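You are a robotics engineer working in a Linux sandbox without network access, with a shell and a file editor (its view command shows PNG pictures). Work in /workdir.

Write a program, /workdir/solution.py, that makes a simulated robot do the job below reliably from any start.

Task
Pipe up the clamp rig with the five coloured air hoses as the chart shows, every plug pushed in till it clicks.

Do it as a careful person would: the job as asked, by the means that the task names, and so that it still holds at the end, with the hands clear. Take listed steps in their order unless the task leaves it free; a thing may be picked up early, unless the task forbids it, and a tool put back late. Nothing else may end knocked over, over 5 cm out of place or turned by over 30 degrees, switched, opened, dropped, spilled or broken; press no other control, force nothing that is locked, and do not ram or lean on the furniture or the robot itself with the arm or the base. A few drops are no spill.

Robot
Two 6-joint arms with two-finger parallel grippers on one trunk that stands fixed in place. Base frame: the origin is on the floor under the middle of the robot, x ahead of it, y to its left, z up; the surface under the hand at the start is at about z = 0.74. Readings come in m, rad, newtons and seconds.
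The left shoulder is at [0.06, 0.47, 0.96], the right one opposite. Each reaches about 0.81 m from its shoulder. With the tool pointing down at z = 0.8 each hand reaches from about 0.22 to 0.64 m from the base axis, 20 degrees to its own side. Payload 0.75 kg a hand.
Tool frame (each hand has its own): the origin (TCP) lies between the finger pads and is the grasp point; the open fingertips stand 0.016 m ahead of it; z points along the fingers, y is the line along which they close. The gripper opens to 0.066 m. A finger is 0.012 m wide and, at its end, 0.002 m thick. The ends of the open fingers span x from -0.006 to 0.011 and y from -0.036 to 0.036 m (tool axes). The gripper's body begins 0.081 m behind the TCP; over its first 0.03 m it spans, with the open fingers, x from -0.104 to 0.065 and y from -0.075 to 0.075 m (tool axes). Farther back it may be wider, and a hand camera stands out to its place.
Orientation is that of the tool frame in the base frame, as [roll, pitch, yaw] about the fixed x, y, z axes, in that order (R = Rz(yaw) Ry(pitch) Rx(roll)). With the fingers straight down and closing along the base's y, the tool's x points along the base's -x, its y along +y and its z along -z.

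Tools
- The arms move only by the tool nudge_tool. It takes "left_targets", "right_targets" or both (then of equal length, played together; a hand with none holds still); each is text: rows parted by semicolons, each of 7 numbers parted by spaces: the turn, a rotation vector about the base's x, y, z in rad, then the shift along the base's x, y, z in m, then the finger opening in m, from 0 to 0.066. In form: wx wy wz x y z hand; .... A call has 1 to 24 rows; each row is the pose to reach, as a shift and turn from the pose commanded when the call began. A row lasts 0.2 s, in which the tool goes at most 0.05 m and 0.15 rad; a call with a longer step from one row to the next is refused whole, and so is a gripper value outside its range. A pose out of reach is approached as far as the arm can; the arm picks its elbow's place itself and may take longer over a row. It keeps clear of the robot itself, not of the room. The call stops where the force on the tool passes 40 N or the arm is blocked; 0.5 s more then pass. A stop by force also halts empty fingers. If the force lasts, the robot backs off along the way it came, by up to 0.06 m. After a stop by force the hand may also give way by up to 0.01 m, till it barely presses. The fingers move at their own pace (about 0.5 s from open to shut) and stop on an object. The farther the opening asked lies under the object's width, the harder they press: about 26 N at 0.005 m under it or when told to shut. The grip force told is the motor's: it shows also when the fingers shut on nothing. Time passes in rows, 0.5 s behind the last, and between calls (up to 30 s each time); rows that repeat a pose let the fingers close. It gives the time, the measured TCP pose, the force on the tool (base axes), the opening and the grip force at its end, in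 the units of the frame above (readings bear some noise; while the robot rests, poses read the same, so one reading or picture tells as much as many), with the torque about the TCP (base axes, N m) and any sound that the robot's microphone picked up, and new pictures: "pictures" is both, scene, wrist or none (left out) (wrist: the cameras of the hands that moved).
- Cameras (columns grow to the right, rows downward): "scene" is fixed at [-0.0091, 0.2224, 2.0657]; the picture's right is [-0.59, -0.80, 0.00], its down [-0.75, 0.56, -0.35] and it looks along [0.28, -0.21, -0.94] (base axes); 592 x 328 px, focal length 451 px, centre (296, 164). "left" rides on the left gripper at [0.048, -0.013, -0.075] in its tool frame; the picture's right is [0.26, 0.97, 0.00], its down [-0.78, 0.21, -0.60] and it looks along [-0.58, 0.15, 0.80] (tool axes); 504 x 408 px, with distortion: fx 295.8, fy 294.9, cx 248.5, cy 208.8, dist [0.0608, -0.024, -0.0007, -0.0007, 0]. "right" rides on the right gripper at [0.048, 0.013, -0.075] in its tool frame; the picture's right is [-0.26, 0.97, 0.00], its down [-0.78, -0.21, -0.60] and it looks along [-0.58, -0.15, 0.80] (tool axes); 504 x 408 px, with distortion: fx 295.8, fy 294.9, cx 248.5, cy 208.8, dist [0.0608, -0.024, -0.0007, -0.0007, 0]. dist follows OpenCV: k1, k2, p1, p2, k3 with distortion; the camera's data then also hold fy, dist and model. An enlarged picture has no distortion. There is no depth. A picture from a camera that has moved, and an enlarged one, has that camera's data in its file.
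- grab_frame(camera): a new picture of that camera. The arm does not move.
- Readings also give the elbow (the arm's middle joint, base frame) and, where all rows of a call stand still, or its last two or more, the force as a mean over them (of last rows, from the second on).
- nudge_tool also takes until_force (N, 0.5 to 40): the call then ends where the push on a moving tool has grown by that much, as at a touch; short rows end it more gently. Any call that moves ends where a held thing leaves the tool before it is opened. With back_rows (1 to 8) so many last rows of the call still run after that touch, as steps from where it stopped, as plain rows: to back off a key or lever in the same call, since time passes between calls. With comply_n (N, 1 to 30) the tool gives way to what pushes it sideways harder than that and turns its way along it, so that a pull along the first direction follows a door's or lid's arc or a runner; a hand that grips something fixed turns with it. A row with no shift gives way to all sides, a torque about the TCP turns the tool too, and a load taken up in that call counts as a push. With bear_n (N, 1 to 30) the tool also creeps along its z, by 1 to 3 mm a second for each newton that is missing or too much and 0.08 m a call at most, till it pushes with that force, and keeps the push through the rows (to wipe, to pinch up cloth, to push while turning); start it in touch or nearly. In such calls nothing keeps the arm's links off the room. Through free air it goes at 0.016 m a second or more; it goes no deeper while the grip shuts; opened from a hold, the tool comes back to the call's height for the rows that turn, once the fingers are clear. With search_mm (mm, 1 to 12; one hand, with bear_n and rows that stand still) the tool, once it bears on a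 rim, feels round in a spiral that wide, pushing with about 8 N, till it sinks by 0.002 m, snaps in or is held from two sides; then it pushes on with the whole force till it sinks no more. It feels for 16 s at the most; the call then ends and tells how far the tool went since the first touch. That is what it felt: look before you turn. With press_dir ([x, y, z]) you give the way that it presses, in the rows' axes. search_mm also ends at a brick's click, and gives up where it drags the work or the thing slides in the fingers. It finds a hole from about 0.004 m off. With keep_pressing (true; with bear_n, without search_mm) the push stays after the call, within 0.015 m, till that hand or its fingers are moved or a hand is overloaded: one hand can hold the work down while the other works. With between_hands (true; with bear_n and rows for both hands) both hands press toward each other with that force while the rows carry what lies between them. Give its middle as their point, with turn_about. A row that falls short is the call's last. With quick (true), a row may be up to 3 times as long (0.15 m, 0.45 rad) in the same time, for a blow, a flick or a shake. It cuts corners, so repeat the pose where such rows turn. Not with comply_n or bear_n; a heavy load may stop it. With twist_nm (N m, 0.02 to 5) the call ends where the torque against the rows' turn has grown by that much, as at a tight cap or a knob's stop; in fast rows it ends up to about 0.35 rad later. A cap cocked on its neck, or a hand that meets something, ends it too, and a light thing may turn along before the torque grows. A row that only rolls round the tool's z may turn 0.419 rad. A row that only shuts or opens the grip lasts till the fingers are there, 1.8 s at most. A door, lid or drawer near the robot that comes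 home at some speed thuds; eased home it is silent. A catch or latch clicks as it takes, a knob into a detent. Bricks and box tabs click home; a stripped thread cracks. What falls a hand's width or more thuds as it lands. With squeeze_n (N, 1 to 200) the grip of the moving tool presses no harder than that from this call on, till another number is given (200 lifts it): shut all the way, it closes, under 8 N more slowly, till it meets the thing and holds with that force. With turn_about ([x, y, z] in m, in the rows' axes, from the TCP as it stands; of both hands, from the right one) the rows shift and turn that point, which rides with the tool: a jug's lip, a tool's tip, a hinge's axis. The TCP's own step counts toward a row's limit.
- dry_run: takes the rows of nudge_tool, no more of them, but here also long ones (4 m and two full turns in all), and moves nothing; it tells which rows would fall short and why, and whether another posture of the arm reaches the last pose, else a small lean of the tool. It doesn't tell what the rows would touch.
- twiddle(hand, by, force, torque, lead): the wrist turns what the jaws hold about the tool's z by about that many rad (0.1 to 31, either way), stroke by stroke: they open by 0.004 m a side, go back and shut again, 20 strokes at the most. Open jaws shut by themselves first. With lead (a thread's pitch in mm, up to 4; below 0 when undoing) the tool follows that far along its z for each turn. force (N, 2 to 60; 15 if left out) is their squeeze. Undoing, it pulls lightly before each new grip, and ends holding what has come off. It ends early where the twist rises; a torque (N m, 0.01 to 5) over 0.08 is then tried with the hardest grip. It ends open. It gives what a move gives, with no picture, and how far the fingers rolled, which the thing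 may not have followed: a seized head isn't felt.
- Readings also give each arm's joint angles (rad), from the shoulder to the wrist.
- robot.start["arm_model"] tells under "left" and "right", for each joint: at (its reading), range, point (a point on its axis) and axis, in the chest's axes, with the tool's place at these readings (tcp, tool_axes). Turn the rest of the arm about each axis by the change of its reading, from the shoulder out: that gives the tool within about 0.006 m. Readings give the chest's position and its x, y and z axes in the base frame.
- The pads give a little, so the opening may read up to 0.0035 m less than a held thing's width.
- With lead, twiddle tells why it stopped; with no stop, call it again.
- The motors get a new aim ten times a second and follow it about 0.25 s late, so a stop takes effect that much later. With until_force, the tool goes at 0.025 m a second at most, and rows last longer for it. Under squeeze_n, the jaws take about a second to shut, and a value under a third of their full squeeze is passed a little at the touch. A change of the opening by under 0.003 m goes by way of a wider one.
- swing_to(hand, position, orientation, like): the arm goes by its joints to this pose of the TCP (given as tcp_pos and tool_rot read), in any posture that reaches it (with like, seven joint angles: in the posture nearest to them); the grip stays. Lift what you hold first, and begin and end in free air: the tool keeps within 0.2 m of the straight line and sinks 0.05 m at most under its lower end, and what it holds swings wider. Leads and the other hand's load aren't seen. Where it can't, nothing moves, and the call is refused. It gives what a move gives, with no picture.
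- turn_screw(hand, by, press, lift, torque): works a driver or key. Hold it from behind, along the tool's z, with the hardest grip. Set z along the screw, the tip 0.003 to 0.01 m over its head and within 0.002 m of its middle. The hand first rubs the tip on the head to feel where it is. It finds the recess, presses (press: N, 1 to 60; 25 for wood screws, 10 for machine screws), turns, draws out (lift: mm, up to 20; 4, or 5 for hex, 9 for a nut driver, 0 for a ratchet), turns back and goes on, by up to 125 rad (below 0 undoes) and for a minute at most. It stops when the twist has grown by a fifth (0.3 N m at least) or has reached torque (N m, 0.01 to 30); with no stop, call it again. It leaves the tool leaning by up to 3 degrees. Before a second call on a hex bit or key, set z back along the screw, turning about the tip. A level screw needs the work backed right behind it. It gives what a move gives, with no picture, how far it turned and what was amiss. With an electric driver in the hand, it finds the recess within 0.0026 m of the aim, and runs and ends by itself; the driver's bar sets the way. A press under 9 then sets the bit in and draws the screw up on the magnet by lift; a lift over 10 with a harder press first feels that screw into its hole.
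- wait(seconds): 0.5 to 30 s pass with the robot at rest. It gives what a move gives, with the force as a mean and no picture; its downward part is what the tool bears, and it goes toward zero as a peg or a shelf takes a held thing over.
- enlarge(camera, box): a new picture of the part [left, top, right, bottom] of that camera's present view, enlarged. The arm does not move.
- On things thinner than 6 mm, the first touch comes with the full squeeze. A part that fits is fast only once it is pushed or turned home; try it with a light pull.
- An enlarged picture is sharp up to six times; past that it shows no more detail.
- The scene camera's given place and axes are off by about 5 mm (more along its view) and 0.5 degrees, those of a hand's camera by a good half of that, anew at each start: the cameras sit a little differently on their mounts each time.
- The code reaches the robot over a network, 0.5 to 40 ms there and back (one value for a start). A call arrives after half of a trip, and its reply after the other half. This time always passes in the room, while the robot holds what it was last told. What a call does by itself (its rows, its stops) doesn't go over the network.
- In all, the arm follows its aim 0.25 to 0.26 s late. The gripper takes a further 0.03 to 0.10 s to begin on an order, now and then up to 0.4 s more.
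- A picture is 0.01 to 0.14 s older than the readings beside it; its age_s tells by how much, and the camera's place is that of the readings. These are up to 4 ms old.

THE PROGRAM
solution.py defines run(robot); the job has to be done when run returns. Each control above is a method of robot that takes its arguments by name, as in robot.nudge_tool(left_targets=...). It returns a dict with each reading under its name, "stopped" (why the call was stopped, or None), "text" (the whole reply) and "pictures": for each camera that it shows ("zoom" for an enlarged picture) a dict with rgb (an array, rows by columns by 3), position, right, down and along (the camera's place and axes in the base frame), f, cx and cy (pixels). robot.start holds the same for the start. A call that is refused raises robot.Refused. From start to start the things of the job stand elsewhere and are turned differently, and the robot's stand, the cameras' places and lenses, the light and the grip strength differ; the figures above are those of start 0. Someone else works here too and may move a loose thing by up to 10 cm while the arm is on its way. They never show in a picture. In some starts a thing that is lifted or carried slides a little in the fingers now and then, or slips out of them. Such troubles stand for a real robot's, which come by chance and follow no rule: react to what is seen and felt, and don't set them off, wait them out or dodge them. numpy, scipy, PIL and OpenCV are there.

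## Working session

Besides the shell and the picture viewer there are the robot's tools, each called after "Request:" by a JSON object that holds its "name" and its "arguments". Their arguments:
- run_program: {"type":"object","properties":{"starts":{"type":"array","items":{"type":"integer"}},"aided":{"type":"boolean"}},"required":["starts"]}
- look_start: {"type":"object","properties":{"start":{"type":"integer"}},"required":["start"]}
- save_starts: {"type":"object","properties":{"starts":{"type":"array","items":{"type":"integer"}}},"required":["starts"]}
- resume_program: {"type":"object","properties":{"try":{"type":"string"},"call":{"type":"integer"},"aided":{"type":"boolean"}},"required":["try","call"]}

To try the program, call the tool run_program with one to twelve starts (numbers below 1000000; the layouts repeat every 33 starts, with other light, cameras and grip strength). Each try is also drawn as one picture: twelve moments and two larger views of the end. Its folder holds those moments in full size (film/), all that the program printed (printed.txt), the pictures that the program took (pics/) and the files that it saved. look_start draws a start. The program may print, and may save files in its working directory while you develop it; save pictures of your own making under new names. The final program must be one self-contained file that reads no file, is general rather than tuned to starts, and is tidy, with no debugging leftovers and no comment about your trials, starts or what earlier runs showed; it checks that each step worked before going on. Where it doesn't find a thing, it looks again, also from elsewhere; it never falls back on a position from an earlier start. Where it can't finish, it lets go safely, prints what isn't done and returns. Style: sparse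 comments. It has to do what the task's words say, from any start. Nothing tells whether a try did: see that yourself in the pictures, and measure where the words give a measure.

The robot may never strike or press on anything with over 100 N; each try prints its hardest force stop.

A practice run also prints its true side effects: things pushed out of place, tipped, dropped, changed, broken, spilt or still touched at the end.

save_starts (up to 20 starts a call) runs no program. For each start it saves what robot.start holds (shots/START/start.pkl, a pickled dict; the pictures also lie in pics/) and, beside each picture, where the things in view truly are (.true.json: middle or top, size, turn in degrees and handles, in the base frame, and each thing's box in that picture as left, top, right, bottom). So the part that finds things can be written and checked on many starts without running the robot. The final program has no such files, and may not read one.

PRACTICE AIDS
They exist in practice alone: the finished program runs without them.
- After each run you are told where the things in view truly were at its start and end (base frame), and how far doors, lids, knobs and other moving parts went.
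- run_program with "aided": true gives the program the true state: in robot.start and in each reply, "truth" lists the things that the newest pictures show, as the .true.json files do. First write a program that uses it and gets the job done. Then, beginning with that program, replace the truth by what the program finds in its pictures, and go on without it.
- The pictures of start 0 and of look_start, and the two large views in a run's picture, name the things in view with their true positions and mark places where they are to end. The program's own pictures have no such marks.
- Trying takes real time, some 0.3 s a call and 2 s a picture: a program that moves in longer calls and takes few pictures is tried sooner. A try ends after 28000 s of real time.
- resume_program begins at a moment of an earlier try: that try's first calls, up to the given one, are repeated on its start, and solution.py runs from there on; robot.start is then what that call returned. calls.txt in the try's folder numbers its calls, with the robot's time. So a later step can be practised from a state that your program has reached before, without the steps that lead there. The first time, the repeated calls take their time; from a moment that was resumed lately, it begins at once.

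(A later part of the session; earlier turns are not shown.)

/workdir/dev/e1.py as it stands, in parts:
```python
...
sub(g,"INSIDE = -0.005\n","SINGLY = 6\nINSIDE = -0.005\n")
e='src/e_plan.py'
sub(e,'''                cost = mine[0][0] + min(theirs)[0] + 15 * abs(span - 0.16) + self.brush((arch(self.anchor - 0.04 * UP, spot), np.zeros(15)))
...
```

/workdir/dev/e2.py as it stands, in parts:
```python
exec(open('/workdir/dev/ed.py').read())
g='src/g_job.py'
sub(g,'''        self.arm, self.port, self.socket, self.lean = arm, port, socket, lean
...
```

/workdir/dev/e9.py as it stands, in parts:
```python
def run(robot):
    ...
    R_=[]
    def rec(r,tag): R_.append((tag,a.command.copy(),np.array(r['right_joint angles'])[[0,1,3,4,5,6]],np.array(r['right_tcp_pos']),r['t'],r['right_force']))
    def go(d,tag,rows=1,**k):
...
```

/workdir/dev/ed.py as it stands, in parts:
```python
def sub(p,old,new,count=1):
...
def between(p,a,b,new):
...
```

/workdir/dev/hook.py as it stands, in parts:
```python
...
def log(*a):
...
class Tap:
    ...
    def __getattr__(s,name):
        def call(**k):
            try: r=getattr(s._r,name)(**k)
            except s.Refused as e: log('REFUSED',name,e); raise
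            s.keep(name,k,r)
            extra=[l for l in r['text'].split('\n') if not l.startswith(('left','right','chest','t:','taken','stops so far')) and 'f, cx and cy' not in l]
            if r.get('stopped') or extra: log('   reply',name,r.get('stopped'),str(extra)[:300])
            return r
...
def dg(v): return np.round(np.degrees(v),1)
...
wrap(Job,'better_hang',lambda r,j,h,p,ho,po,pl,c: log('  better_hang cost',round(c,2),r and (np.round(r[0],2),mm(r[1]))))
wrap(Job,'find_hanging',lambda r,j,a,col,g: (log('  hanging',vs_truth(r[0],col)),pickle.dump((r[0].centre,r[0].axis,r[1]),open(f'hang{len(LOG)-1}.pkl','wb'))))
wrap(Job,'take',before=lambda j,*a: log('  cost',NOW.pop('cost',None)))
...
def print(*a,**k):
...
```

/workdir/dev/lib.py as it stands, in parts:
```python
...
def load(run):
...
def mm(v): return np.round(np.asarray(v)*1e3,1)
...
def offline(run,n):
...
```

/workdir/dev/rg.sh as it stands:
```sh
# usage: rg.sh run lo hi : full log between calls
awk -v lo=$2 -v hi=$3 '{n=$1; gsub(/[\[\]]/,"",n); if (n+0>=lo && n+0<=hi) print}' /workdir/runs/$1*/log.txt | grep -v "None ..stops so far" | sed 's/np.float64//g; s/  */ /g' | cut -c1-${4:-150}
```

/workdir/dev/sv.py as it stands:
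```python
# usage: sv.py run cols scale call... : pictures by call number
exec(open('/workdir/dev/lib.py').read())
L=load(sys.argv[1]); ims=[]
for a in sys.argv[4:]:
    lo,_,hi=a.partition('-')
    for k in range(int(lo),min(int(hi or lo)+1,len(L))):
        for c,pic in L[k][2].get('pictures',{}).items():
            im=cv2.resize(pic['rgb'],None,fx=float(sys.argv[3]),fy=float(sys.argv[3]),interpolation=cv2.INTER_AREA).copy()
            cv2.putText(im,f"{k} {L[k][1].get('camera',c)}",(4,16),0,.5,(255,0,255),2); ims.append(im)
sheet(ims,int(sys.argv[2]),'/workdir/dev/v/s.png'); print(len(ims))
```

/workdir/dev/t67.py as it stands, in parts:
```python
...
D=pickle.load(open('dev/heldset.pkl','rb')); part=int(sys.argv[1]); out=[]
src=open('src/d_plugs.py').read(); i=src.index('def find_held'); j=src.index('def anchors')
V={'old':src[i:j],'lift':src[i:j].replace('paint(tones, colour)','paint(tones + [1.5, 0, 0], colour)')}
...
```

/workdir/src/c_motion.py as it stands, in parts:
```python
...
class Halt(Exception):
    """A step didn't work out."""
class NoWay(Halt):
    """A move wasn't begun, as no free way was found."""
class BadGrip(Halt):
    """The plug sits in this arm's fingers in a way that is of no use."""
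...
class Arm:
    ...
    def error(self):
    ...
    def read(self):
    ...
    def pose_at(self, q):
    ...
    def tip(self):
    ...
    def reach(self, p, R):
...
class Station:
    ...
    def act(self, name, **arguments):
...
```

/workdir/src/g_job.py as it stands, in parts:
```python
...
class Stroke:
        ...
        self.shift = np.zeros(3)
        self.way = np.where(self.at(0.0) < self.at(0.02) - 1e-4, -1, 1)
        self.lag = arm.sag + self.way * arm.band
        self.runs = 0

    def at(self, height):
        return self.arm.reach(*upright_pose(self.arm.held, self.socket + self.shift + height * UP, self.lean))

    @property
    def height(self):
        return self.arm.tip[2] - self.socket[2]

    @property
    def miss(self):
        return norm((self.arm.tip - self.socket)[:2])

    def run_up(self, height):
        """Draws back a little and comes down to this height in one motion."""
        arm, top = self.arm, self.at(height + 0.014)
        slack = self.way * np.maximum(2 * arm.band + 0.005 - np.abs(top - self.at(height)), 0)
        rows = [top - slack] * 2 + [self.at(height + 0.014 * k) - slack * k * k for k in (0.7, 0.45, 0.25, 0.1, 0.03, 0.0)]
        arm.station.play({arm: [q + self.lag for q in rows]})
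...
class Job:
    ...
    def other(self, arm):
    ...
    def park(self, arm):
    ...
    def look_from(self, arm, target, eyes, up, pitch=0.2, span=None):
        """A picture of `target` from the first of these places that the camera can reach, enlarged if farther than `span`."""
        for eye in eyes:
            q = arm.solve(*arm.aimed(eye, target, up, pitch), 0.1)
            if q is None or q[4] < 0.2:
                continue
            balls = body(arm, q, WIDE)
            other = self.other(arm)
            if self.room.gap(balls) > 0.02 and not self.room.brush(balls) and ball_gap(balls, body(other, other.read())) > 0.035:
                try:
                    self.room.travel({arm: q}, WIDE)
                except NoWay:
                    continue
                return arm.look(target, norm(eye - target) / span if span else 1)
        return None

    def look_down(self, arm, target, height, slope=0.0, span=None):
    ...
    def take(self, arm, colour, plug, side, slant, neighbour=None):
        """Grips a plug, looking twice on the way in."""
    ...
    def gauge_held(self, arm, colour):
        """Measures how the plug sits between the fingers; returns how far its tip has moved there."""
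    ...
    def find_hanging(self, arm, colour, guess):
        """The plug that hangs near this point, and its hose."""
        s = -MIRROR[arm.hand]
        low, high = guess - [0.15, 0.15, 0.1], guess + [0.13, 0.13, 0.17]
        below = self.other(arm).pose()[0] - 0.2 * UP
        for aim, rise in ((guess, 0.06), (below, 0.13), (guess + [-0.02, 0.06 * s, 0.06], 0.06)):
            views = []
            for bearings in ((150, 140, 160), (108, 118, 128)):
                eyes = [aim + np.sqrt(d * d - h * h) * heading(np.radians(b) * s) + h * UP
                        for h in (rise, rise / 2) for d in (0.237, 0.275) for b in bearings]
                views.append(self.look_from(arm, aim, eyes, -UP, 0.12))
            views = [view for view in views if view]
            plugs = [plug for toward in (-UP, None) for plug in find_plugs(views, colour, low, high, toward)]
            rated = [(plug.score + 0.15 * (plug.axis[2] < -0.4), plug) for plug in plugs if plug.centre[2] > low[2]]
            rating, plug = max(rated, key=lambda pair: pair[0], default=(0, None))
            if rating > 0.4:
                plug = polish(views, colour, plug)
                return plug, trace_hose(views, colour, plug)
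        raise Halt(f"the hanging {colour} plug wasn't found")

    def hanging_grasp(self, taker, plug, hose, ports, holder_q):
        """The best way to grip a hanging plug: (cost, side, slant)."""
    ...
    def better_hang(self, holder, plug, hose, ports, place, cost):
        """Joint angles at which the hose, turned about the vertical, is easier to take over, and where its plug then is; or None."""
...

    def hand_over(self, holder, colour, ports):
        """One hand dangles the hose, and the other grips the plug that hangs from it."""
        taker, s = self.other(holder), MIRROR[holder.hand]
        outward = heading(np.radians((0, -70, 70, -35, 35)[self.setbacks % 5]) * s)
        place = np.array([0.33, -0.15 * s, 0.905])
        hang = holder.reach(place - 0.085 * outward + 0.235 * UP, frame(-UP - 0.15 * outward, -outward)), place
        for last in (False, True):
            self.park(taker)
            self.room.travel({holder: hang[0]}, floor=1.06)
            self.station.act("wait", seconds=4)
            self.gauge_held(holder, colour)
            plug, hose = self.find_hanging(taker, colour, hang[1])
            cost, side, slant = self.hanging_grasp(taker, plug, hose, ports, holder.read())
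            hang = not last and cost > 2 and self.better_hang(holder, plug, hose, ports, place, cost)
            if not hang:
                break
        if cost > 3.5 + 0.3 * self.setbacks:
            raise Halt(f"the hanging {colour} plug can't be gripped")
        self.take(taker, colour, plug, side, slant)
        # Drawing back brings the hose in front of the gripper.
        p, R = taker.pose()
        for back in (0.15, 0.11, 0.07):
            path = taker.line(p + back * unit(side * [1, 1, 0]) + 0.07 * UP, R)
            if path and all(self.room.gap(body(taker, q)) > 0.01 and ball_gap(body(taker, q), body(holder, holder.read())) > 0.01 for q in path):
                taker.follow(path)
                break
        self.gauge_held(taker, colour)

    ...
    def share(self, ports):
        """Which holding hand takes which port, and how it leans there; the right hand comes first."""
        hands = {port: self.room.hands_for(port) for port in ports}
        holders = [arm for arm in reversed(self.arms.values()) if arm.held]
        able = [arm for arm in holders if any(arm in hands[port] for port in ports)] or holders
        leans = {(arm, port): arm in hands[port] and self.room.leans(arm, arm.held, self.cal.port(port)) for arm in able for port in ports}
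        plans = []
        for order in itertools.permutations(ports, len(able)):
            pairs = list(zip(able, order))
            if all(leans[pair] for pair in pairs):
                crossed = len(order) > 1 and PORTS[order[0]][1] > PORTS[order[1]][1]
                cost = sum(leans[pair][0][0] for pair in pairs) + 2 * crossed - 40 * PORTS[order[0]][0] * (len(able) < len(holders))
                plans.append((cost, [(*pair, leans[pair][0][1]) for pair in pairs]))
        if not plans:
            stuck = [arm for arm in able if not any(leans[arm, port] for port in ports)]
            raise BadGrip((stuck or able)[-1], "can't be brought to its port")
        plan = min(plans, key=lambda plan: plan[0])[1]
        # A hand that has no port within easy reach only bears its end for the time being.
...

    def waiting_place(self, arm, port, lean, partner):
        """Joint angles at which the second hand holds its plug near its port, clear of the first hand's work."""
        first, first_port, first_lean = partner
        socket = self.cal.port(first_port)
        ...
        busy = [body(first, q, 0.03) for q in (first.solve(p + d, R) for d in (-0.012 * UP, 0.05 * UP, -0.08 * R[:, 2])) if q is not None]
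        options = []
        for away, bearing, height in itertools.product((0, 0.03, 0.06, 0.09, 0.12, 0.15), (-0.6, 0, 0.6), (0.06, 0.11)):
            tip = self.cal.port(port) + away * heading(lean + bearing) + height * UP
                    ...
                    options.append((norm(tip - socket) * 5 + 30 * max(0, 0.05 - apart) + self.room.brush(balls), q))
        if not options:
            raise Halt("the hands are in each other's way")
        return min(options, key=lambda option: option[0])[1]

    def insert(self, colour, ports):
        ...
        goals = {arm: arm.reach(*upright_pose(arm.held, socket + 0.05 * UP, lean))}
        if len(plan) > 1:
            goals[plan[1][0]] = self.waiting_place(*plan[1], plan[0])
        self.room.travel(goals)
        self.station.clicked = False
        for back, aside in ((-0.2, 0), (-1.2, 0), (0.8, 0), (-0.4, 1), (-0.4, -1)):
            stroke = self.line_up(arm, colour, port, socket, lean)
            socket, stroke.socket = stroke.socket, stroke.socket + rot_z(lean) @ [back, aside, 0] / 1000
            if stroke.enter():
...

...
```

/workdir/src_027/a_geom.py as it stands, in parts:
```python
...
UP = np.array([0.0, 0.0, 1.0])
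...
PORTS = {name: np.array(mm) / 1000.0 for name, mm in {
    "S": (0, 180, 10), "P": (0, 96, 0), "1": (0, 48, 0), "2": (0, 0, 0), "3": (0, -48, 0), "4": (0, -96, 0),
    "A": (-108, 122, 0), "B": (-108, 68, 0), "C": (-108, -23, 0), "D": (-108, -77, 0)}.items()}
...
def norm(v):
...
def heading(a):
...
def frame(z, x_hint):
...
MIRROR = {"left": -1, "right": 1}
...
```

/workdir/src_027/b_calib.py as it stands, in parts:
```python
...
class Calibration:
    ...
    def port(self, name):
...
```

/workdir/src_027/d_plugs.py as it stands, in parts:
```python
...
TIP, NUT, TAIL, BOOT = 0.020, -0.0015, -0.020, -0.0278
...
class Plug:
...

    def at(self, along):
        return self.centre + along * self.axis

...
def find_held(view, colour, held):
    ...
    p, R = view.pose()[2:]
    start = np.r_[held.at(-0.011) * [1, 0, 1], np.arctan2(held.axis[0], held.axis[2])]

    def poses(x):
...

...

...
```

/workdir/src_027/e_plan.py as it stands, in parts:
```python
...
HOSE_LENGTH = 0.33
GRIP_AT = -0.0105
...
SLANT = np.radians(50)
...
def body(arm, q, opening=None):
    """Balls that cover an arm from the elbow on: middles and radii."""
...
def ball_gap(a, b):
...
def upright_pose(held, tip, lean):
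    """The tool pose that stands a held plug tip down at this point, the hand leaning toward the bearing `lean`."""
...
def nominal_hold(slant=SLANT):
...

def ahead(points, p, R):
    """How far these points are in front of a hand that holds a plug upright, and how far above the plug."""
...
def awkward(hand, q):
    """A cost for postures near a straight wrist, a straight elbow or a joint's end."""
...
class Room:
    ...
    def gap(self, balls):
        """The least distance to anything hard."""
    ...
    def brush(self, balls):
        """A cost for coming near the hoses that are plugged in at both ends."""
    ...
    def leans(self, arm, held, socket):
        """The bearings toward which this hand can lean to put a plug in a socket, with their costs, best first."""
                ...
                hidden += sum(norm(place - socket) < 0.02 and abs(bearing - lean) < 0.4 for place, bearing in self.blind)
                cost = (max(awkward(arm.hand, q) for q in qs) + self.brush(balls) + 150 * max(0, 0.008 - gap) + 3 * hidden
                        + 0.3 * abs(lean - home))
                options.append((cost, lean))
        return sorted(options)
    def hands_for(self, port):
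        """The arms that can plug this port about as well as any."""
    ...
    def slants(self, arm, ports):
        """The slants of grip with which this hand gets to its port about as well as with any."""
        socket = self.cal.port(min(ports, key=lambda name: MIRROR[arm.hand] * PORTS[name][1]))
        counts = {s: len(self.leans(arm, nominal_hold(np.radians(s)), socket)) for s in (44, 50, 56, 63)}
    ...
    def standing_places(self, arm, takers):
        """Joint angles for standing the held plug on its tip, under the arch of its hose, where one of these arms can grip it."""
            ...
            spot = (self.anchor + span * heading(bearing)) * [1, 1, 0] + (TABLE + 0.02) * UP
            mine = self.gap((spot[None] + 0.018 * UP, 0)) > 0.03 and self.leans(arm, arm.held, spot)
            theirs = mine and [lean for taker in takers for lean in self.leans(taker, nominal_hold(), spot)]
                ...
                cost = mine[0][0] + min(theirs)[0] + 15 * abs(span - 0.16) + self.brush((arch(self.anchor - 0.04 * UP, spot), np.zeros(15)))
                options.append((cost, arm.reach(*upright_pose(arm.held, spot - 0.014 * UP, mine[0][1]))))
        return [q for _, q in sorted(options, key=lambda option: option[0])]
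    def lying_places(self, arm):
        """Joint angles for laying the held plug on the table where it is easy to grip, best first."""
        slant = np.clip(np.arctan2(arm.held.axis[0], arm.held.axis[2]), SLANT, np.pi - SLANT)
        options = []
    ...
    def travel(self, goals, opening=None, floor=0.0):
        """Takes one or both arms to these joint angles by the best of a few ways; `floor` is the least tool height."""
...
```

```bash
cd /workdir; sed -i "s/'taken','stops so far'/'taken','stops so far','head pan'/" dev/hook.py; sed -i 's/| grep -v "None ..stops so far"/| grep -v "None ..stops so far\\|None ..head pan[^h]*$"/' dev/rg.sh; cat > dev/t73.py <<'EOF'
exec(open('/workdir/dev/lib.py').read())
for n in (79,102,123):
    job=offline('031_start33',n); job.room.hose='red'; job.ports=['S','P']
    print(n,job.cal.rig,job.room.chart.pose,{p:[a.hand for a in job.room.hands_for(p)] for p in 'SP'})
    for h,a in job.arms.items():
        print(' ',h,job.room.slants(a,'SP'),{p:[(round(c,1),int(dg(l))) for c,l in job.room.leans(a,a.held,job.cal.port(p))[:3]] for p in 'SP'})
for h,a in job.arms.items():
  for s in (44,50,56,63):
    print(h,s,{p:(len(L:=job.room.leans(a,nominal_hold(np.radians(s)),job.cal.port(p))),L and round(float(L[0][0]),1)) for p in 'SP'}, dg(a.error[:6]))
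L=load('031_start60')
for k in range(496,506): print(k,L[k][0],L[k][2].get('left_tcp_pos'),L[k][2].get('left_tool_rot'),L[k][2].get('left_force'),L[k][2].get('left_width'))
for k in range(441,496,6): print(k,L[k][0],L[k][2].get('left_tcp_pos'),L[k][2].get('left_force'),L[k][2].get('left_width'))
EOF
python3 dev/t73.py | sed 's/np.float64//g'; python3 dev/sv.py 031_start60 4 0.75 441 497 503-505 507 509 529
```

```text
79 [ 0.5275 -0.0727  0.0214] [ 0.6688  0.0392 -0.2007] {'S': ['left', 'right'], 'P': ['left', 'right']}
  left [44, 50, 56, 63] {'S': [((0.4), 167), ((0.4), 117), ((0.4), 172)], 'P': [((0.4), 161), ((0.4), 166), ((0.4), 171)]}
  right [44, 50, 56] {'S': [((1.1), -148), ((1.3), -113), ((1.3), -143)], 'P': []}
102 [ 0.5275 -0.0727  0.0214] [ 0.6688  0.0392 -0.2007] {'S': ['left', 'right'], 'P': ['left', 'right']}
  left [44, 50, 56, 63] {'S': [((0.6), 172), ((0.6), 112), ((0.7), 117)], 'P': [((0.6), 161), ((0.6), 166), ((0.7), 171)]}
  right [44, 50, 56] {'S': [((1.2), -148), ((1.4), -143), ((1.4), -113)], 'P': []}
123 [ 0.5275 -0.0727  0.0214] [ 0.6688  0.0392 -0.2007] {'S': ['left', 'right'], 'P': ['left', 'right']}
  left [44, 50, 56, 63] {'S': [((0.2), 122), ((0.2), 162), ((0.3), 117)], 'P': []}
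  right [44, 50, 56] {'S': [((1.3), -148), ((1.6), -153), ((1.6), -108)], 'P': [((2.4), -128)]}
left 44 {'S': (28, 0.2), 'P': (22, 0.1)} [-1.   0.3 -0.4 -1.5  2.   1.7]
left 50 {'S': (28, 0.1), 'P': (20, 0.1)} [-1.   0.3 -0.4 -1.5  2.   1.7]
left 56 {'S': (28, 0.1), 'P': (10, 0.9)} [-1.   0.3 -0.4 -1.5  2.   1.7]
left 63 {'S': (29, 0.1), 'P': (0, [])} [-1.   0.3 -0.4 -1.5  2.   1.7]
right 44 {'S': (0, []), 'P': (19, 0.1)} [ 0.9  0.9 -1.2  0.9 -3.4 -4.1]
right 50 {'S': (7, 0.6), 'P': (19, 0.1)} [ 0.9  0.9 -1.2  0.9 -3.4 -4.1]
right 56 {'S': (9, 0.7), 'P': (18, 0.9)} [ 0.9  0.9 -1.2  0.9 -3.4 -4.1]
right 63 {'S': (8, 1.5), 'P': (1, 2.3)} [ 0.9  0.9 -1.2  0.9 -3.4 -4.1]
496 nudge_tool [0.2902, -0.1295, 0.8793] [3.077, 1.021, 2.368] [0.4, 0.7, 0.5] 0.0134
497 enlarge None None None None
498 nudge_tool [0.2898, -0.1297, 0.879] [3.079, 1.017, 2.369] [1.0, -1.8, -0.5] 0.0134
499 nudge_tool [0.2892, -0.1303, 0.8796] [3.07, 1.023, 2.356] [0.4, -5.2, 0.0] 0.0252
500 nudge_tool [0.2328, -0.0886, 0.9161] [3.08, 1.019, 2.361] [1.6, -11.4, -3.9] 0.0252
501 nudge_tool [0.3033, 0.3969, 1.0657] [3.135, 0.063, 3.11] [7.7, -2.9, 2.9] 0.0654
502 nudge_tool [0.302, 0.3982, 1.0653] [3.137, 0.058, 3.112] [6.8, -3.2, 1.9] 0.0654
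503 grab_frame None None None None
504 nudge_tool [0.3017, 0.3983, 1.0652] [3.137, 0.058, 3.112] [6.9, -2.1, 1.5] 0.0654
505 grab_frame None None None None
441 enlarge None None None
447 enlarge None None None
453 nudge_tool [0.2934, -0.1288, 0.8849] [2.1, -1.8, 0.4] 0.0133
459 nudge_tool [0.2933, -0.1285, 0.8834] [1.5, 0.0, 0.9] 0.0133
465 nudge_tool [0.2933, -0.1281, 0.8821] [1.6, -0.4, -0.8] 0.0133
471 nudge_tool [0.2935, -0.1281, 0.8814] [0.8, 1.1, 1.5] 0.0133
477 enlarge None None None
483 nudge_tool [0.2931, -0.128, 0.8802] [1.1, -0.8, -0.1] 0.0133
489 nudge_tool [0.2933, -0.1282, 0.8798] [1.5, -1.0, -1.1] 0.0133
495 nudge_tool [0.2897, -0.1296, 0.8795] [0.3, -3.8, 0.0] 0.0133
7
```

View /workdir/dev/v/s.png

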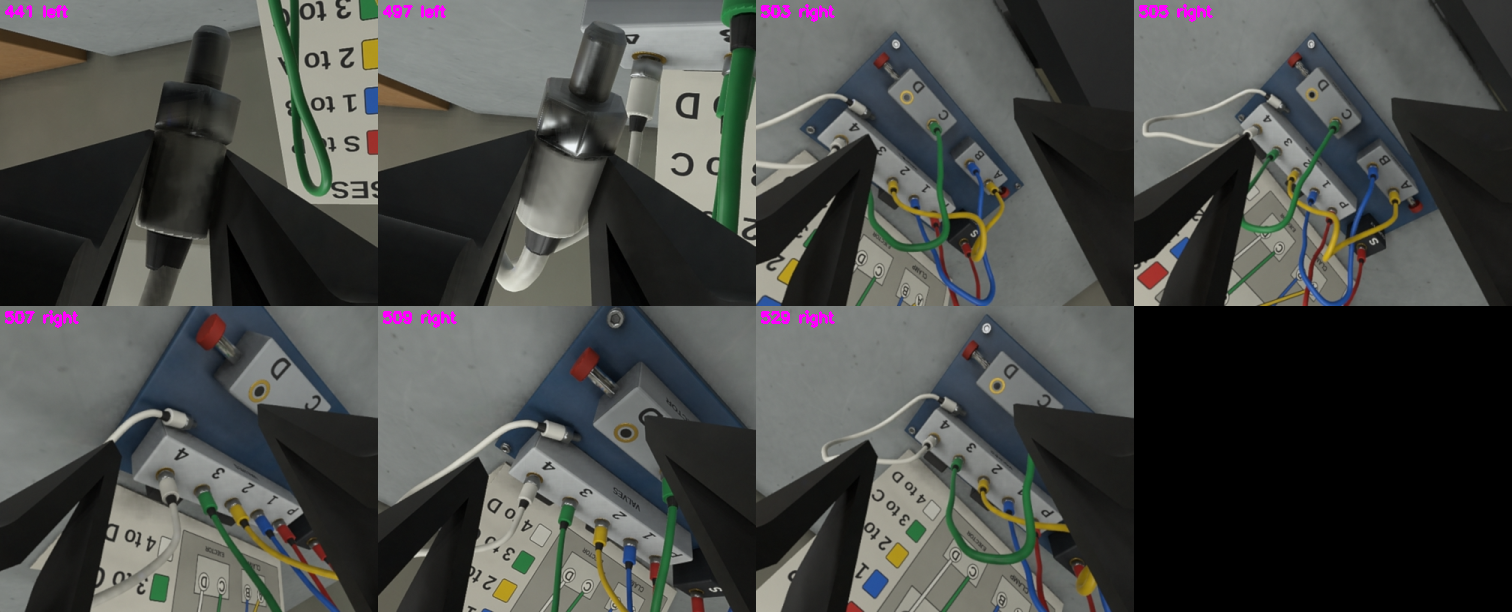

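```bash
cd /workdir; cat > dev/t74.py <<'EOF'
import re,glob,os
out=[]
for d in sorted(glob.glob('/workdir/runs/02[67]_*')+glob.glob('/workdir/runs/031_*')):
    last={}; col=None; pend=None
    for l in open(d+'/log.txt'):
        if m:=re.search(r"== \('insert', \['(\w+)', \['\w', '\w'\]",l): col=m[1]; pend='two'
        if m:=re.search(r"share \[\('(\w+)'.*\), \('(\w+)'",l): pend=(m[2],last.get(m[2]))
        if m:=re.search(r"\[(\d+)\]\s+held (\w+) .*slant ([\d.]+)",l):
            if isinstance(pend,tuple) and pend[0]==m[2]:
                out.append((os.path.basename(d),col,m[1],pend[1],float(m[3]))); pend=None
            last[m[2]]=float(m[3])
print(len(out),[o for o in out if abs(o[3]-o[4])>6])
EOF
python3 dev/t74.py; cat > dev/t73.py <<'EOF'
exec(open('/workdir/dev/lib.py').read())
L=load('031_start60')
for k in range(491,497): print(k,L[k][2].get('left_tcp_pos'),L[k][2].get('left_force'),L[k][2].get('right_tcp_pos'),L[k][2].get('right_force'))
job=offline('031_start60',496); arm=job.arms['left']; job.room.hose='white'; job.ports=['4','D']
print(len(job.room.standing_places(arm,job.takers)),len(job.room.lying_places(arm)))
s=np.radians(87.6); ax=np.array([np.sin(s),0,np.cos(s)]); arm.held=Plug(np.array([.0295,0,.0152])-TIP*ax,ax)
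print(len(job.room.standing_places(arm,job.takers)),len(job.room.lying_places(arm)))
job=offline('031_start33',123); job.room.hose='red'; job.ports=['S','P']
plan=job.share(['S','P']); arm,port,lean=plan[0]
goals={arm: arm.reach(*upright_pose(arm.held, job.cal.port(port) + 0.05 * UP, lean))}
goals[plan[1][0]]=job.waiting_place(*plan[1],plan[0])
for a,q in goals.items(): print(a.hand,np.round(a.read(),2),np.round(q,2))
arms=list(job.arms.values())
for k in np.linspace(0,1,6):
    qs={a:a.read()+(goals[a]-a.read())*k for a in arms}
    balls={a:body(a,qs[a]) for a in arms}; tied=[a.pose_at(qs[a]) for a in arms]
    print(round(k,1),mm([min(job.room.gap(b) for b in balls.values())-.015,ball_gap(*balls.values())-.03,HOSE_LENGTH-.04-norm(tied[0][0]-tied[1][0])]+[0.08+np.subtract(*ahead(far[0],*near)) for near,far in (tied,tied[::-1])]),mm(tied[0][0]),mm(tied[1][0]))
EOF
python3 dev/t73.py;  sh dev/rg.sh 031_start57 440 570 150 | grep -v "find white 1\|tip run\|     tip\|refind\|close_in\|socket\|viewp\|recover" | cut -c1-130 | uniq | head -40
```

```text
137 [('026_start2', 'green', '451', 63.0, 73.7), ('027_start10', 'blue', '457', 58.9, 48.9), ('027_start16', 'blue', '182', 44.9, 58.0), ('027_start21', 'white', '798', 47.1, 57.2), ('031_start32', 'blue', '226', 51.1, 57.5), ('031_start33', 'red', '123', 48.2, 61.5), ('031_start33', 'red', '145', 61.5, 48.4), ('031_start33', 'blue', '232', 45.6, 59.7), ('031_start33', 'red', '670', 46.8, 40.6), ('031_start41', 'blue', '193', 57.5, 50.8), ('031_start41', 'white', '653', 55.1, 48.8), ('031_start43', 'blue', '222', 58.2, 51.0), ('031_start43', 'white', '486', 58.2, 12.0), ('031_start60', 'white', '497', 58.7, 87.6)]
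491 [0.2934, -0.1282, 0.8796] [2.2, -1.0, -1.6] [0.4672, -0.1921, 0.8271] [0.4, 5.4, 16.4]
492 [0.2933, -0.1279, 0.8794] [2.7, -2.0, -0.8] [0.4677, -0.1919, 0.8266] [-2.1, 3.0, 15.0]
493 [0.2933, -0.1278, 0.8793] [2.4, -1.8, -1.7] [0.4679, -0.1918, 0.8263] [-0.9, 1.9, -0.5]
494 [0.2934, -0.1278, 0.8792] [1.5, -1.2, -0.7] [0.467, -0.19, 0.8264] [-1.3, 2.7, -0.8]
495 [0.2897, -0.1296, 0.8795] [0.3, -3.8, 0.0] [0.4236, -0.2204, 0.8784] [14.8, 27.4, -13.4]
496 [0.2902, -0.1295, 0.8793] [0.4, 0.7, 0.5] [0.297, -0.4129, 1.0679] [0.7, 1.2, -5.4]
6 0
0 0
right [0.96 0.41 0.74 0.1  1.97 2.33] [ 0.76  0.73  1.44  2.26  0.2  -2.27]
left [ 1.57  0.52  1.43 -1.11  1.    1.4 ] [ 0.53  0.51  1.79  1.95  0.43 -2.24]
0.0 [103.4  52.3 108.9   6.3 301.3] [227.9 -76.8 971.7] [ 303.2  -69.6 1136.3]
0.2 [  56.7   20.7   67.1 -200.   301.5] [255.7 -20.9 881.9] [ 286.8   16.6 1099.4]
0.4 [  49.4  -17.7   32.1 -288.4  178. ] [263.9   0.3 847.7] [ 300.5   81.4 1089.8]
0.6 [  71.7  -28.4   42.9 -279.4   20.3] [308.2  -0.2 857.9] [ 366.4  112.2 1070.1]
0.8 [  59.1  -32.5  143.8 -111.4    8.7] [405.4  24.2 884.1] [ 459.6   92.7 1001.4]
1.0 [ 42.   31.2 194.3 175.9 142.1] [521.7 111.1 897.8] [520.7  17.1 879.5]
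[451] took tip [32.4 -0. 16.6] slant 80.3 y -0.0 s=0.00 w=13.3 F 25.9
[453] held left tip [32. 0.5 16.5] slant 80.1 y 0.9 s=0.68 w=13.3 | [235.6 87.2 775.4] tilt 88 az 111 s=0.68 err [-0.4 -0.8 -0.6] 
[453] PRINT white hose: the plug in the left hand has to be laid down better
[453] put_down left 13.3
[459] == ('fetch', ['white', ['4', 'D']]) t 739.2 cpu 179
[483] find white 2 | [231.5 91.3 749.5] tilt 75 az 165 s=0.57 err [-0.5 -1.7 -0.5] ttilt 74 | [257.1 171. 745.7] tilt 88 az 138 s=
[483] cost None
[483] take left side [-0.04 0.68 0.74] 56.0
[492] took tip [30.3 0. 28.4] slant 55.3 y -0.0 s=0.00 w=13.3 F 25.9
[494] held left tip [30.3 -0.7 28.6] slant 56.1 y -0.9 s=0.69 w=13.3 | [226.3 96.9 776. ] tilt 75 az 166 s=0.69 err [-0.7 -0.1 -0.
[495] == ('hand_over', ['white', ['4', 'D']]) t 826.6 cpu 219
[498] held left tip [28.8 -0. 30.4] slant 51.6 y 0.4 s=0.83 w=13.2 | [ 295.2 53.9 1124.2] tilt 60 az -110 s=0.83 err [-1.8 -0.1 0.
[502] find white 2 | [274.8 166.6 912.7] tilt 12 az 150 s=0.55 err [0.8 0.6 2.7] ttilt 12
[502] hanging [274.7 166.5 912.6] tilt 12 az 147 s=0.55 err [0.7 0.5 2.6] ttilt 12
[502] cost 0.68
[502] take right side [-0.92 -0.36 0.13] 50.0
[510] took tip [24.8 0. 26.4] slant 47.4 y -0.0 s=0.00 w=14.0 F 26.0
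[512] held right tip [25.3 -0.5 26. ] slant 47.2 y -1.4 s=0.73 w=14.0 | [135.9 111.1 976. ] tilt 11 az 151 s=0.73 err [0.9 0.1 3. 
[512] == ('insert', ['white', ['4', 'D']]) t 879.9 cpu 245
[512] share [('right', '4', (-119.6)), ('left', 'D', (143.2))]
[512] PRINT white hose: there is no free way for the arm
[512] == ('insert', ['white', ['4', 'D']]) t 879.9 cpu 250
[512] share [('right', '4', (-119.6)), ('left', 'D', (143.2))]
[512] PRINT white hose: there is no free way for the arm
[512] put_down left 13.2
[515] == ('hand_over', ['white', ['4', 'D']]) t 896.8 cpu 254
[518] held right tip [25.4 -0.5 25.8] slant 46.8 y -1.4 s=0.84 w=14.0 | [ 247.3 -93.8 1140.1] tilt 56 az 146 s=0.84 err [ 2.3 -0.8
[522] find white 2 | [ 327.5 -179.6 924.5] tilt 24 az -173 s=0.39 err [ 0.5 -1.6 -0.5] ttilt 24
[522] hanging [ 327.2 -179.3 924.6] tilt 25 az -172 s=0.39 err [ 0.2 -1.3 -0.4] ttilt 24
[522] cost 1.4
[522] take left side [-0.46 0.88 0.15] 56.0
[530] took tip [27.3 0. 24.2] slant 54.1 y 0.0 s=0.00 w=13.5 F 26.5
[532] held left tip [28.6 0.2 23.4] slant 56.8 y 0.6 s=0.64 w=13.5 | [256.3 -43.8 992.2] tilt 24 az -172 s=0.64 err [-0.7 -0.8 0.2
[532] == ('insert', ['white', ['4', 'D']]) t 939.3 cpu 273
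[532] share [('right', '4', (-119.6)), ('left', 'D', (143.2))]
[536] held right tip [25.7 -0.2 25.5] slant 48.0 y -0.7 s=0.83 w=14.1 | [ 468.9 -181. 834.5] tilt 2 az -154 s=0.83 err [-2.1 -2. -
[541] tip [-1. 0. -0.1] F [-1.1, -0.4, 2.3] 0.0
[542] tip [-1. -0.5 -2.6] F [-1.9, -0.8, 5.2] 0.0
[543] tip [-0.4 -0.4 -4.2] F [-3.7, -2.6, 7.1] 0.0
[544] tip [-0.3 -0.3 -4.5] F [-1.7, -1.9, 8.5] 0.0
```

```bash
cd /workdir; grep -h " share " runs/02[467]_*/log.txt runs/031_*/log.txt | sed "s/.*share //; s/np.float64([^)]*)//g" | sort | uniq -c | sort -rn | head -24; cat > dev/t75.py <<'EOF'
exec(open('/workdir/dev/lib.py').read())
import re
W=float(sys.argv[1])
for d in sorted(glob.glob('/workdir/runs/031_*'))+sorted(glob.glob('/workdir/runs/027_*')):
    name=os.path.basename(d); done=set(); out=[]
    Lc=load(name); load0=load
    for l in open(d+'/log.txt'):
        if (m:=re.search(r"\[(\d+)\] == \('insert', \['(\w+)', \['(\w)', '(\w)'\]",l)) and m[1] not in done:
            done.add(m[1]); load=lambda r: Lc; job=offline(name,int(m[1])); load=load0; job.room.hose=m[2]; job.ports=[m[3],m[4]]
            try: plan=job.share(job.ports)
            except Halt: continue
            for arm,port,lean in plan:
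                L=job.room.leans(arm,arm.held,job.cal.port(port))
                if not L or arm not in job.room.hands_for(port): continue
                def dist(l):
                    q=arm.reach(*upright_pose(arm.held,job.cal.port(port)+.05*UP,l)); return np.abs(q-arm.read())[[3,5]].sum()
                c,l2=min(L,key=lambda o:o[0]+W*dist(o[1]))
                if abs(l2-lean)>0.2: out.append(f"{arm.hand[0]}{port} {dg(lean):.0f}>{dg(l2):.0f} c{L[0][0]:.1f}>{c:.1f} d{dist(lean):.1f}>{dist(l2):.1f}")
                elif dist(lean)>4: out.append(f"({arm.hand[0]}{port} d{dist(lean):.1f})")
    print(name[4:],'; '.join(out))
EOF
python3 dev/t75.py 0.12
```

```text
     39 [('right', '4', ), ('left', 'D', )]
     36 [('right', 'P', ), ('left', 'S', )]
     36 [('right', '3', ), ('left', 'C', )]
     36 [('right', '2', ), ('left', 'A', )]
     36 [('left', 'C', )]
     36 [('left', 'B', )]
     36 [('left', 'A', )]
     35 [('right', '1', ), ('left', 'B', )]
     33 [('left', 'S', )]
     29 [('right', 'D', )]
     11 [('left', 'D', )]
      7 [('right', 'S', ), ('left', 'P', )]
      3 [('right', 'P', )]
      2 [('right', 'B', )]
      1 [('right', 'B', ), ('left', '1', )]
      1 [('right', '4', )]
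      1 [('left', 'S', ), ('right', 'P', )]
      1 [('left', '1', )]
start28 lS 166>116 c0.3>0.3 d2.7>2.6; lB 101>151 c0.1>0.1 d3.7>1.9; lA 104>154 c0.5>0.5 d3.9>1.7; (r4 d4.1)
start31 rP -117>-157 c0.2>0.2 d2.6>0.9; lS 168>118 c0.5>0.5 d2.7>2.6; lB 104>154 c0.1>0.1 d3.3>1.6
start32 lS 166>116 c0.5>0.5 d3.8>1.5; lB 101>151 c0.1>0.1 d3.7>2.0; lA 104>154 c0.1>0.1 d3.0>2.9; (r4 d4.3)
start33 (rP d6.8); lS 122>167 c0.2>0.3 d6.8>1.4; lB 97>157 c0.2>0.2 d3.2>1.5
start39 lS 163>113 c0.2>0.2 d4.0>1.8; lB 97>147 c0.1>0.1 d4.0>2.2; lA 105>145 c0.1>0.1 d4.9>2.9; (r4 d4.3)
start41 lS 161>121 c0.2>0.2 d3.6>2.5; lB 106>146 c0.1>0.1 d4.6>2.9; lA 149>109 c0.3>0.3 d5.9>1.6; (r4 d4.1)
start43 rP -154>-114 c0.2>0.3 d2.7>1.9; lS 166>116 c0.2>0.2 d6.1>1.7; lA 105>155 c0.4>0.4 d5.2>1.8; (r4 d4.2)
start45 rP -108>-158 c1.1>1.1 d3.7>1.9; lS 116>166 c0.4>0.4 d2.6>2.6; lB 100>150 c0.1>0.1 d4.0>2.3; lA 104>154 c0.6>0.6 d3.1>3.1; (r4 d4.1)
start57 lS 162>112 c0.7>0.7 d2.9>2.8; r1 -158>-108 c0.3>0.6 d5.3>1.2; lB 97>147 c0.1>0.1 d3.9>2.1; (r2 d4.1); lA 100>150 c0.6>0.6 d4.0>1.9; r3 -120>-160 c0.2>0.6 d7.1>0.8; (r4 d5.4); (r4 d4.6)
start60 lB 97>147 c0.1>0.1 d3.9>2.1; lA 100>150 c0.5>0.5 d4.3>3.5; (r3 d4.2); (r4 d6.6)
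start10 (rB d4.8); lA 109>154 c0.2>0.2 d4.2>3.9
start14 lB 101>151 c0.1>0.1 d3.7>1.9; (r2 d4.2); (r4 d5.0)
start16 rP -122>-152 c0.1>0.1 d2.3>1.0; lB 105>155 c0.1>0.1 d2.8>1.1; lA 108>158 c0.3>0.3 d2.6>2.4
start18 rP -114>-154 c0.1>0.1 d2.9>1.1; lS 166>116 c0.2>0.2 d3.8>1.9; lB 106>151 c0.1>0.1 d4.6>2.6; (r4 d4.1)
start19 lS 116>166 c0.3>0.3 d2.7>2.6; lB 101>151 c0.1>0.1 d4.1>2.3; lA 104>154 c0.3>0.3 d2.9>2.9; (r4 d4.6)
start21 rP -111>-161 c1.0>1.0 d3.4>1.5; lS 118>173 c0.3>0.4 d5.4>0.8; lB 99>159 c0.2>0.2 d3.3>1.5; lA 102>162 c0.4>0.4 d2.8>2.7; (r4 d5.2)
start23 lB 104>154 c0.1>0.1 d3.1>1.3; lA 113>153 c0.5>0.5 d5.5>1.5
start26 rP -158>-108 c0.8>0.8 d3.9>1.5; lB 100>150 c0.1>0.1 d3.7>1.9; (r4 d4.1)
start29 r1 -146>-116 c0.2>0.3 d3.0>0.5; lB 107>157 c0.1>0.1 d4.7>1.9
start6 rP -105>-155 c1.0>1.0 d4.1>2.3; lS 163>113 c0.2>0.2 d3.5>2.0; lB 97>147 c0.1>0.1 d3.8>2.0; lA 105>145 c0.5>0.5 d5.6>2.3; (r4 d5.0)
```

```bash
cd /workdir; cp -r src src_031; cat > dev/e3.py <<'EOF'
exec(open('/workdir/dev/ed.py').read())
g='src/g_job.py'; e='src/e_plan.py'
sub(e,'''def ahead(points, p, R):''','''def near_port(arm, ports):
    return min(ports, key=lambda name: MIRROR[arm.hand] * PORTS[name][1])


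def ahead(points, p, R):''')
sub(e,"self.cal.port(min(ports, key=lambda name: MIRROR[arm.hand] * PORTS[name][1]))","self.cal.port(near_port(arm, ports))")
sub(e,'''                cost = (max(awkward(arm.hand, q) for q in qs) + self.brush(balls) + 150 * max(0, 0.008 - gap) + 3 * hidden
                        + 0.3 * abs(lean - home))
''','''                twist = np.abs(qs[1] - arm.read())[[3, 5]].sum() if held is arm.held else 0
                cost = (max(awkward(arm.hand, q) for q in qs) + self.brush(balls) + 150 * max(0, 0.008 - gap) + 3 * hidden
                        + 0.3 * abs(lean - home) + 0.4 * max(0, twist - 4.5))
''')
sub(e,'''        options = []
        for span, bearing in itertools.product((0.14, 0.17, 0.2, 0.23)''','''        axis = nominal_hold(np.clip(arm.held.slant, 0.75, 1.1)).axis
        held, options = Plug(arm.held.at(GRIP_AT) - GRIP_AT * axis, axis), []
        for span, bearing in itertools.product((0.14, 0.17, 0.2, 0.23)''')
sub(e,"> 0.03 and self.leans(arm, arm.held, spot)","> 0.03 and self.leans(arm, held, spot)")
sub(e,"upright_pose(arm.held, spot - 0.014 * UP, mine[0][1])","upright_pose(held, spot - 0.014 * UP, mine[0][1])")
sub(e,"np.clip(np.arctan2(arm.held.axis[0], arm.held.axis[2]), SLANT, np.pi - SLANT)","np.clip(arm.held.slant, SLANT, np.pi - SLANT)")
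d='src/d_plugs.py'
sub(d,'''    def at(self, along):''','''    @property
    def slant(self):
        """For a plug in the tool's frame: its angle to the fingers."""
        return np.arctan2(self.axis[0], self.axis[2])

    def at(self, along):''')
sub(d,"np.r_[held.at(-0.011) * [1, 0, 1], np.arctan2(held.axis[0], held.axis[2])]","np.r_[held.at(-0.011) * [1, 0, 1], held.slant]")
sub(g,'''            pairs = list(zip(able, order))
            if all(leans[pair] for pair in pairs):
                crossed = len(order) > 1 and PORTS[order[0]][1] > PORTS[order[1]][1]
                cost = sum(leans[pair][0][0] for pair in pairs) + 2 * crossed - 40''','''            pairs, crossed = list(zip(able, order)), max(0, PORTS[order[0]][1] - PORTS[order[-1]][1])
            if crossed < 0.03 and all(leans[pair] for pair in pairs):
                cost = sum(leans[pair][0][0] for pair in pairs) + 100 * crossed - 40''')
sub(g,"if not any(leans[arm, port] for port in ports)]","if not leans[arm, near_port(arm, ports)]]")
sub(g,'''        if not options:
            raise Halt("the hands are in each other's way")
''','''        if not options:
            raise NoWay("the hands are in each other's way")
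''')
sub(g,'''        if len(plan) > 1:
            goals[plan[1][0]] = self.waiting_place(*plan[1], plan[0])
        self.room.travel(goals)
''','''        try:
            if len(plan) > 1:
                goals[plan[1][0]] = self.waiting_place(*plan[1], plan[0])
            self.room.travel(goals)
        except NoWay:
            raise BadGrip(max((entry[0] for entry in plan), key=lambda a: a.tip[2]), "has no free way to its port") from None
''')
between(g,"    def hand_over(self","        self.take(taker, colour, plug, side, slant)",'''    def dangle(self, holder, colour, ports):
        """Hangs the hose so that the other hand can grip its far plug, and tells how: (plug, side, slant)."""
        taker, s = self.other(holder), MIRROR[holder.hand]
        place = np.array([0.33, -0.15 * s, 0.905])
        for yaw in np.radians((0, -70, 70)) * s:
            hang = holder.reach(place - 0.085 * heading(yaw) + 0.235 * UP, frame(-UP - 0.15 * heading(yaw), -heading(yaw))), place
            for last in (False, True):
                self.park(taker)
                self.room.travel({holder: hang[0]}, floor=1.06)
                self.station.act("wait", seconds=4)
                self.gauge_held(holder, colour)
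                found = self.find_hanging(taker, colour, hang[1])
                if not found:
                    break
                cost, side, slant = self.hanging_grasp(taker, *found, ports, holder.read())
                hang = not last and cost > 2 and self.better_hang(holder, *found, ports, place, cost)
                if not hang:
                    if cost < 3.5 + 0.5 * self.setbacks:
                        return found[0], side, slant
                    break
        raise BadGrip(holder, "hangs its hose so that the far plug can't be gripped")

    def hand_over(self, holder, colour, ports):
        """One hand dangles the hose, and the other grips the plug that hangs from it."""
        taker = self.other(holder)
        plug, side, slant = self.dangle(holder, colour, ports)
''')
sub(g,'''        raise Halt(f"the hanging {colour} plug wasn't found")
''','''        return None
''')
sub(g,'"""The plug that hangs near this point, and its hose."""','"""The plug that hangs near this point, and its hose; or None."""')
EOF
cat dev/ed.py; python3 dev/e3.py; sed -n '/def dangle/,/# Plugging in/p' src/g_job.py | tail -22; sed -i "s/lambda r,j,a,col,g: (log('  hanging'/lambda r,j,a,col,g: r and (log('  hanging'/" dev/hook.py; sh dev/mk.sh m1; python3 dev/t73.py | head -9 | tail -3;  sh dev/rg.sh 031_start31 225 275 150 | grep "held\|enter\|socket\|share" | cut -c1-130
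```

```text
def sub(p,old,new,count=1):
    p='/workdir/'+p; s=open(p).read(); assert old in s,(p,old); open(p,'w').write(s.replace(old,new,count))
def between(p,a,b,new):
    p='/workdir/'+p; s=open(p).read(); i=s.index(a); j=s.index(b,i) if b else len(s); open(p,'w').write(s[:i]+new+s[j:])
                hang = not last and cost > 2 and self.better_hang(holder, *found, ports, place, cost)
                if not hang:
                    if cost < 3.5 + 0.5 * self.setbacks:
                        return found[0], side, slant
                    break
        raise BadGrip(holder, "hangs its hose so that the far plug can't be gripped")

    def hand_over(self, holder, colour, ports):
        """One hand dangles the hose, and the other grips the plug that hangs from it."""
        taker = self.other(holder)
        plug, side, slant = self.dangle(holder, colour, ports)
        self.take(taker, colour, plug, side, slant)
        # Drawing back brings the hose in front of the gripper.
        p, R = taker.pose()
        for back in (0.15, 0.11, 0.07):
            path = taker.line(p + back * unit(side * [1, 1, 0]) + 0.07 * UP, R)
            if path and all(self.room.gap(body(taker, q)) > 0.01 and ball_gap(body(taker, q), body(holder, holder.read())) > 0.01 for q in path):
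                taker.follow(path)
                break
        self.gauge_held(taker, colour)

    # Plugging in
ok
6 0
1 0
right [0.96 0.41 0.74 0.1  1.97 2.33] [ 0.76  0.73  1.44  2.26  0.2  -2.27]
[226] socket [-0.2 0.2 -0.1]
[234] enter -> False B [ 0.4 0.2 -1.4] [1.6, -2.4, 13.7] 8
[237] held left tip [24. 0.2 29.9] slant 51.7 y 0.8 s=0.62 w=13.5 | [458.5 -18.7 838.7] tilt 2 az -72 s=0.62 err [ 0.5 -3.7 0.7] t
[239] socket [ 0.3 -0.1 0.1]
[248] enter -> False B [-0.3 0.8 -0.5] [-1.4, -1.2, 12.4] 9
[251] held left tip [23.6 0.2 30.3] slant 50.5 y 0.8 s=0.61 w=13.2 | [459.7 -19.9 841.3] tilt 2 az -61 s=0.61 err [-0.3 -3.9 0.3] 
[253] socket [-0.2 0.1 -0. ]
[259] enter -> False B [-0.6 0.5 -0.5] [-4.1, 2.9, 14.9] 6
[262] held left tip [23.6 0.2 30.3] slant 50.8 y 0.7 s=0.62 w=13.1 | [458.7 -20.5 840.4] tilt 1 az -34 s=0.62 err [-0.3 -3.5 0.4] 
[264] socket [ 0.1 -0.1 -0.1]
[270] enter -> False B [-0.1 -0.6 -0.3] [-1.3, -0.8, 13.1] 6
[271] share [('left', 'B', (154.2))]
[274] held left tip [25.4 -0.2 28.5] slant 54.7 y 0.3 s=0.68 w=13.3 | [457.7 -19.2 835.6] tilt 4 az 162 s=0.68 err [-1.3 -3.2 0.6]
```

```bash
cd /workdir && ls && wc -l src/*.py && cat dev/mk.sh && cat dev/m1.py && cat dev/sum.sh
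```

```text
__pycache__
dev
pics
runs
shots
solution.py
src
src_024
src_026
src_027
src_031
start0
  115 src/a_geom.py
  279 src/b_calib.py
  248 src/c_motion.py
  313 src/d_plugs.py
  291 src/e_plan.py
  129 src/f_survey.py
  603 src/g_job.py
 1978 total
cd /workdir; cat src/*.py dev/hook.py dev/${1:-m1}.py > solution.py; python3 -m py_compile solution.py && python3 -c "import solution" && echo ok
run0=run
class Enough(Exception): pass
def count(j,t):
    NOW['set']=NOW.get('set',0)+1
    if NOW["set"]>19: raise Enough()
wrap(Job,'recover',before=count)
def piped(r,j,col,ports):
    j.station.act('grab_frame',camera='scene')
    log('DONE' if all(p in j.room.seated for p in ports) else 'FAILED',col,NOW['t'],[t['centre'] for t in NOW['truth'] if t['name']==col+' hose plug'])
wrap(Job,'pipe',piped)
def run(robot):
    tap=Tap(robot)
    try: run0(tap)
    except Enough: log('ENOUGH')
    except Exception: log(traceback.format_exc())
    tap.grab_frame(camera='scene'); log('END',NOW['t'])
# usage: sum.sh run-glob : setbacks and outcomes
for d in /workdir/runs/$1*; do echo "#### $(basename $d) ok:$(grep -c '\] DONE' $d/log.txt) $(grep END $d/log.txt) enter-:$(grep -c 'enter -> False' $d/log.txt) search:$(grep -c 'reply.*first touch' $d/log.txt) push-:$(grep -c 'push -> False' $d/log.txt)"; grep "PRINT\|FAILED\|ENOUGH\|Error\|REFUSED" $d/log.txt | grep -v "All five" | sed 's/np.float64//g; s/PRINT //; s/a move was stopped: stopped in//' | cut -c1-${2:-125} | uniq -c -f1 | sed "s,^ *1 ,,; s,^ *,,"; done
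```

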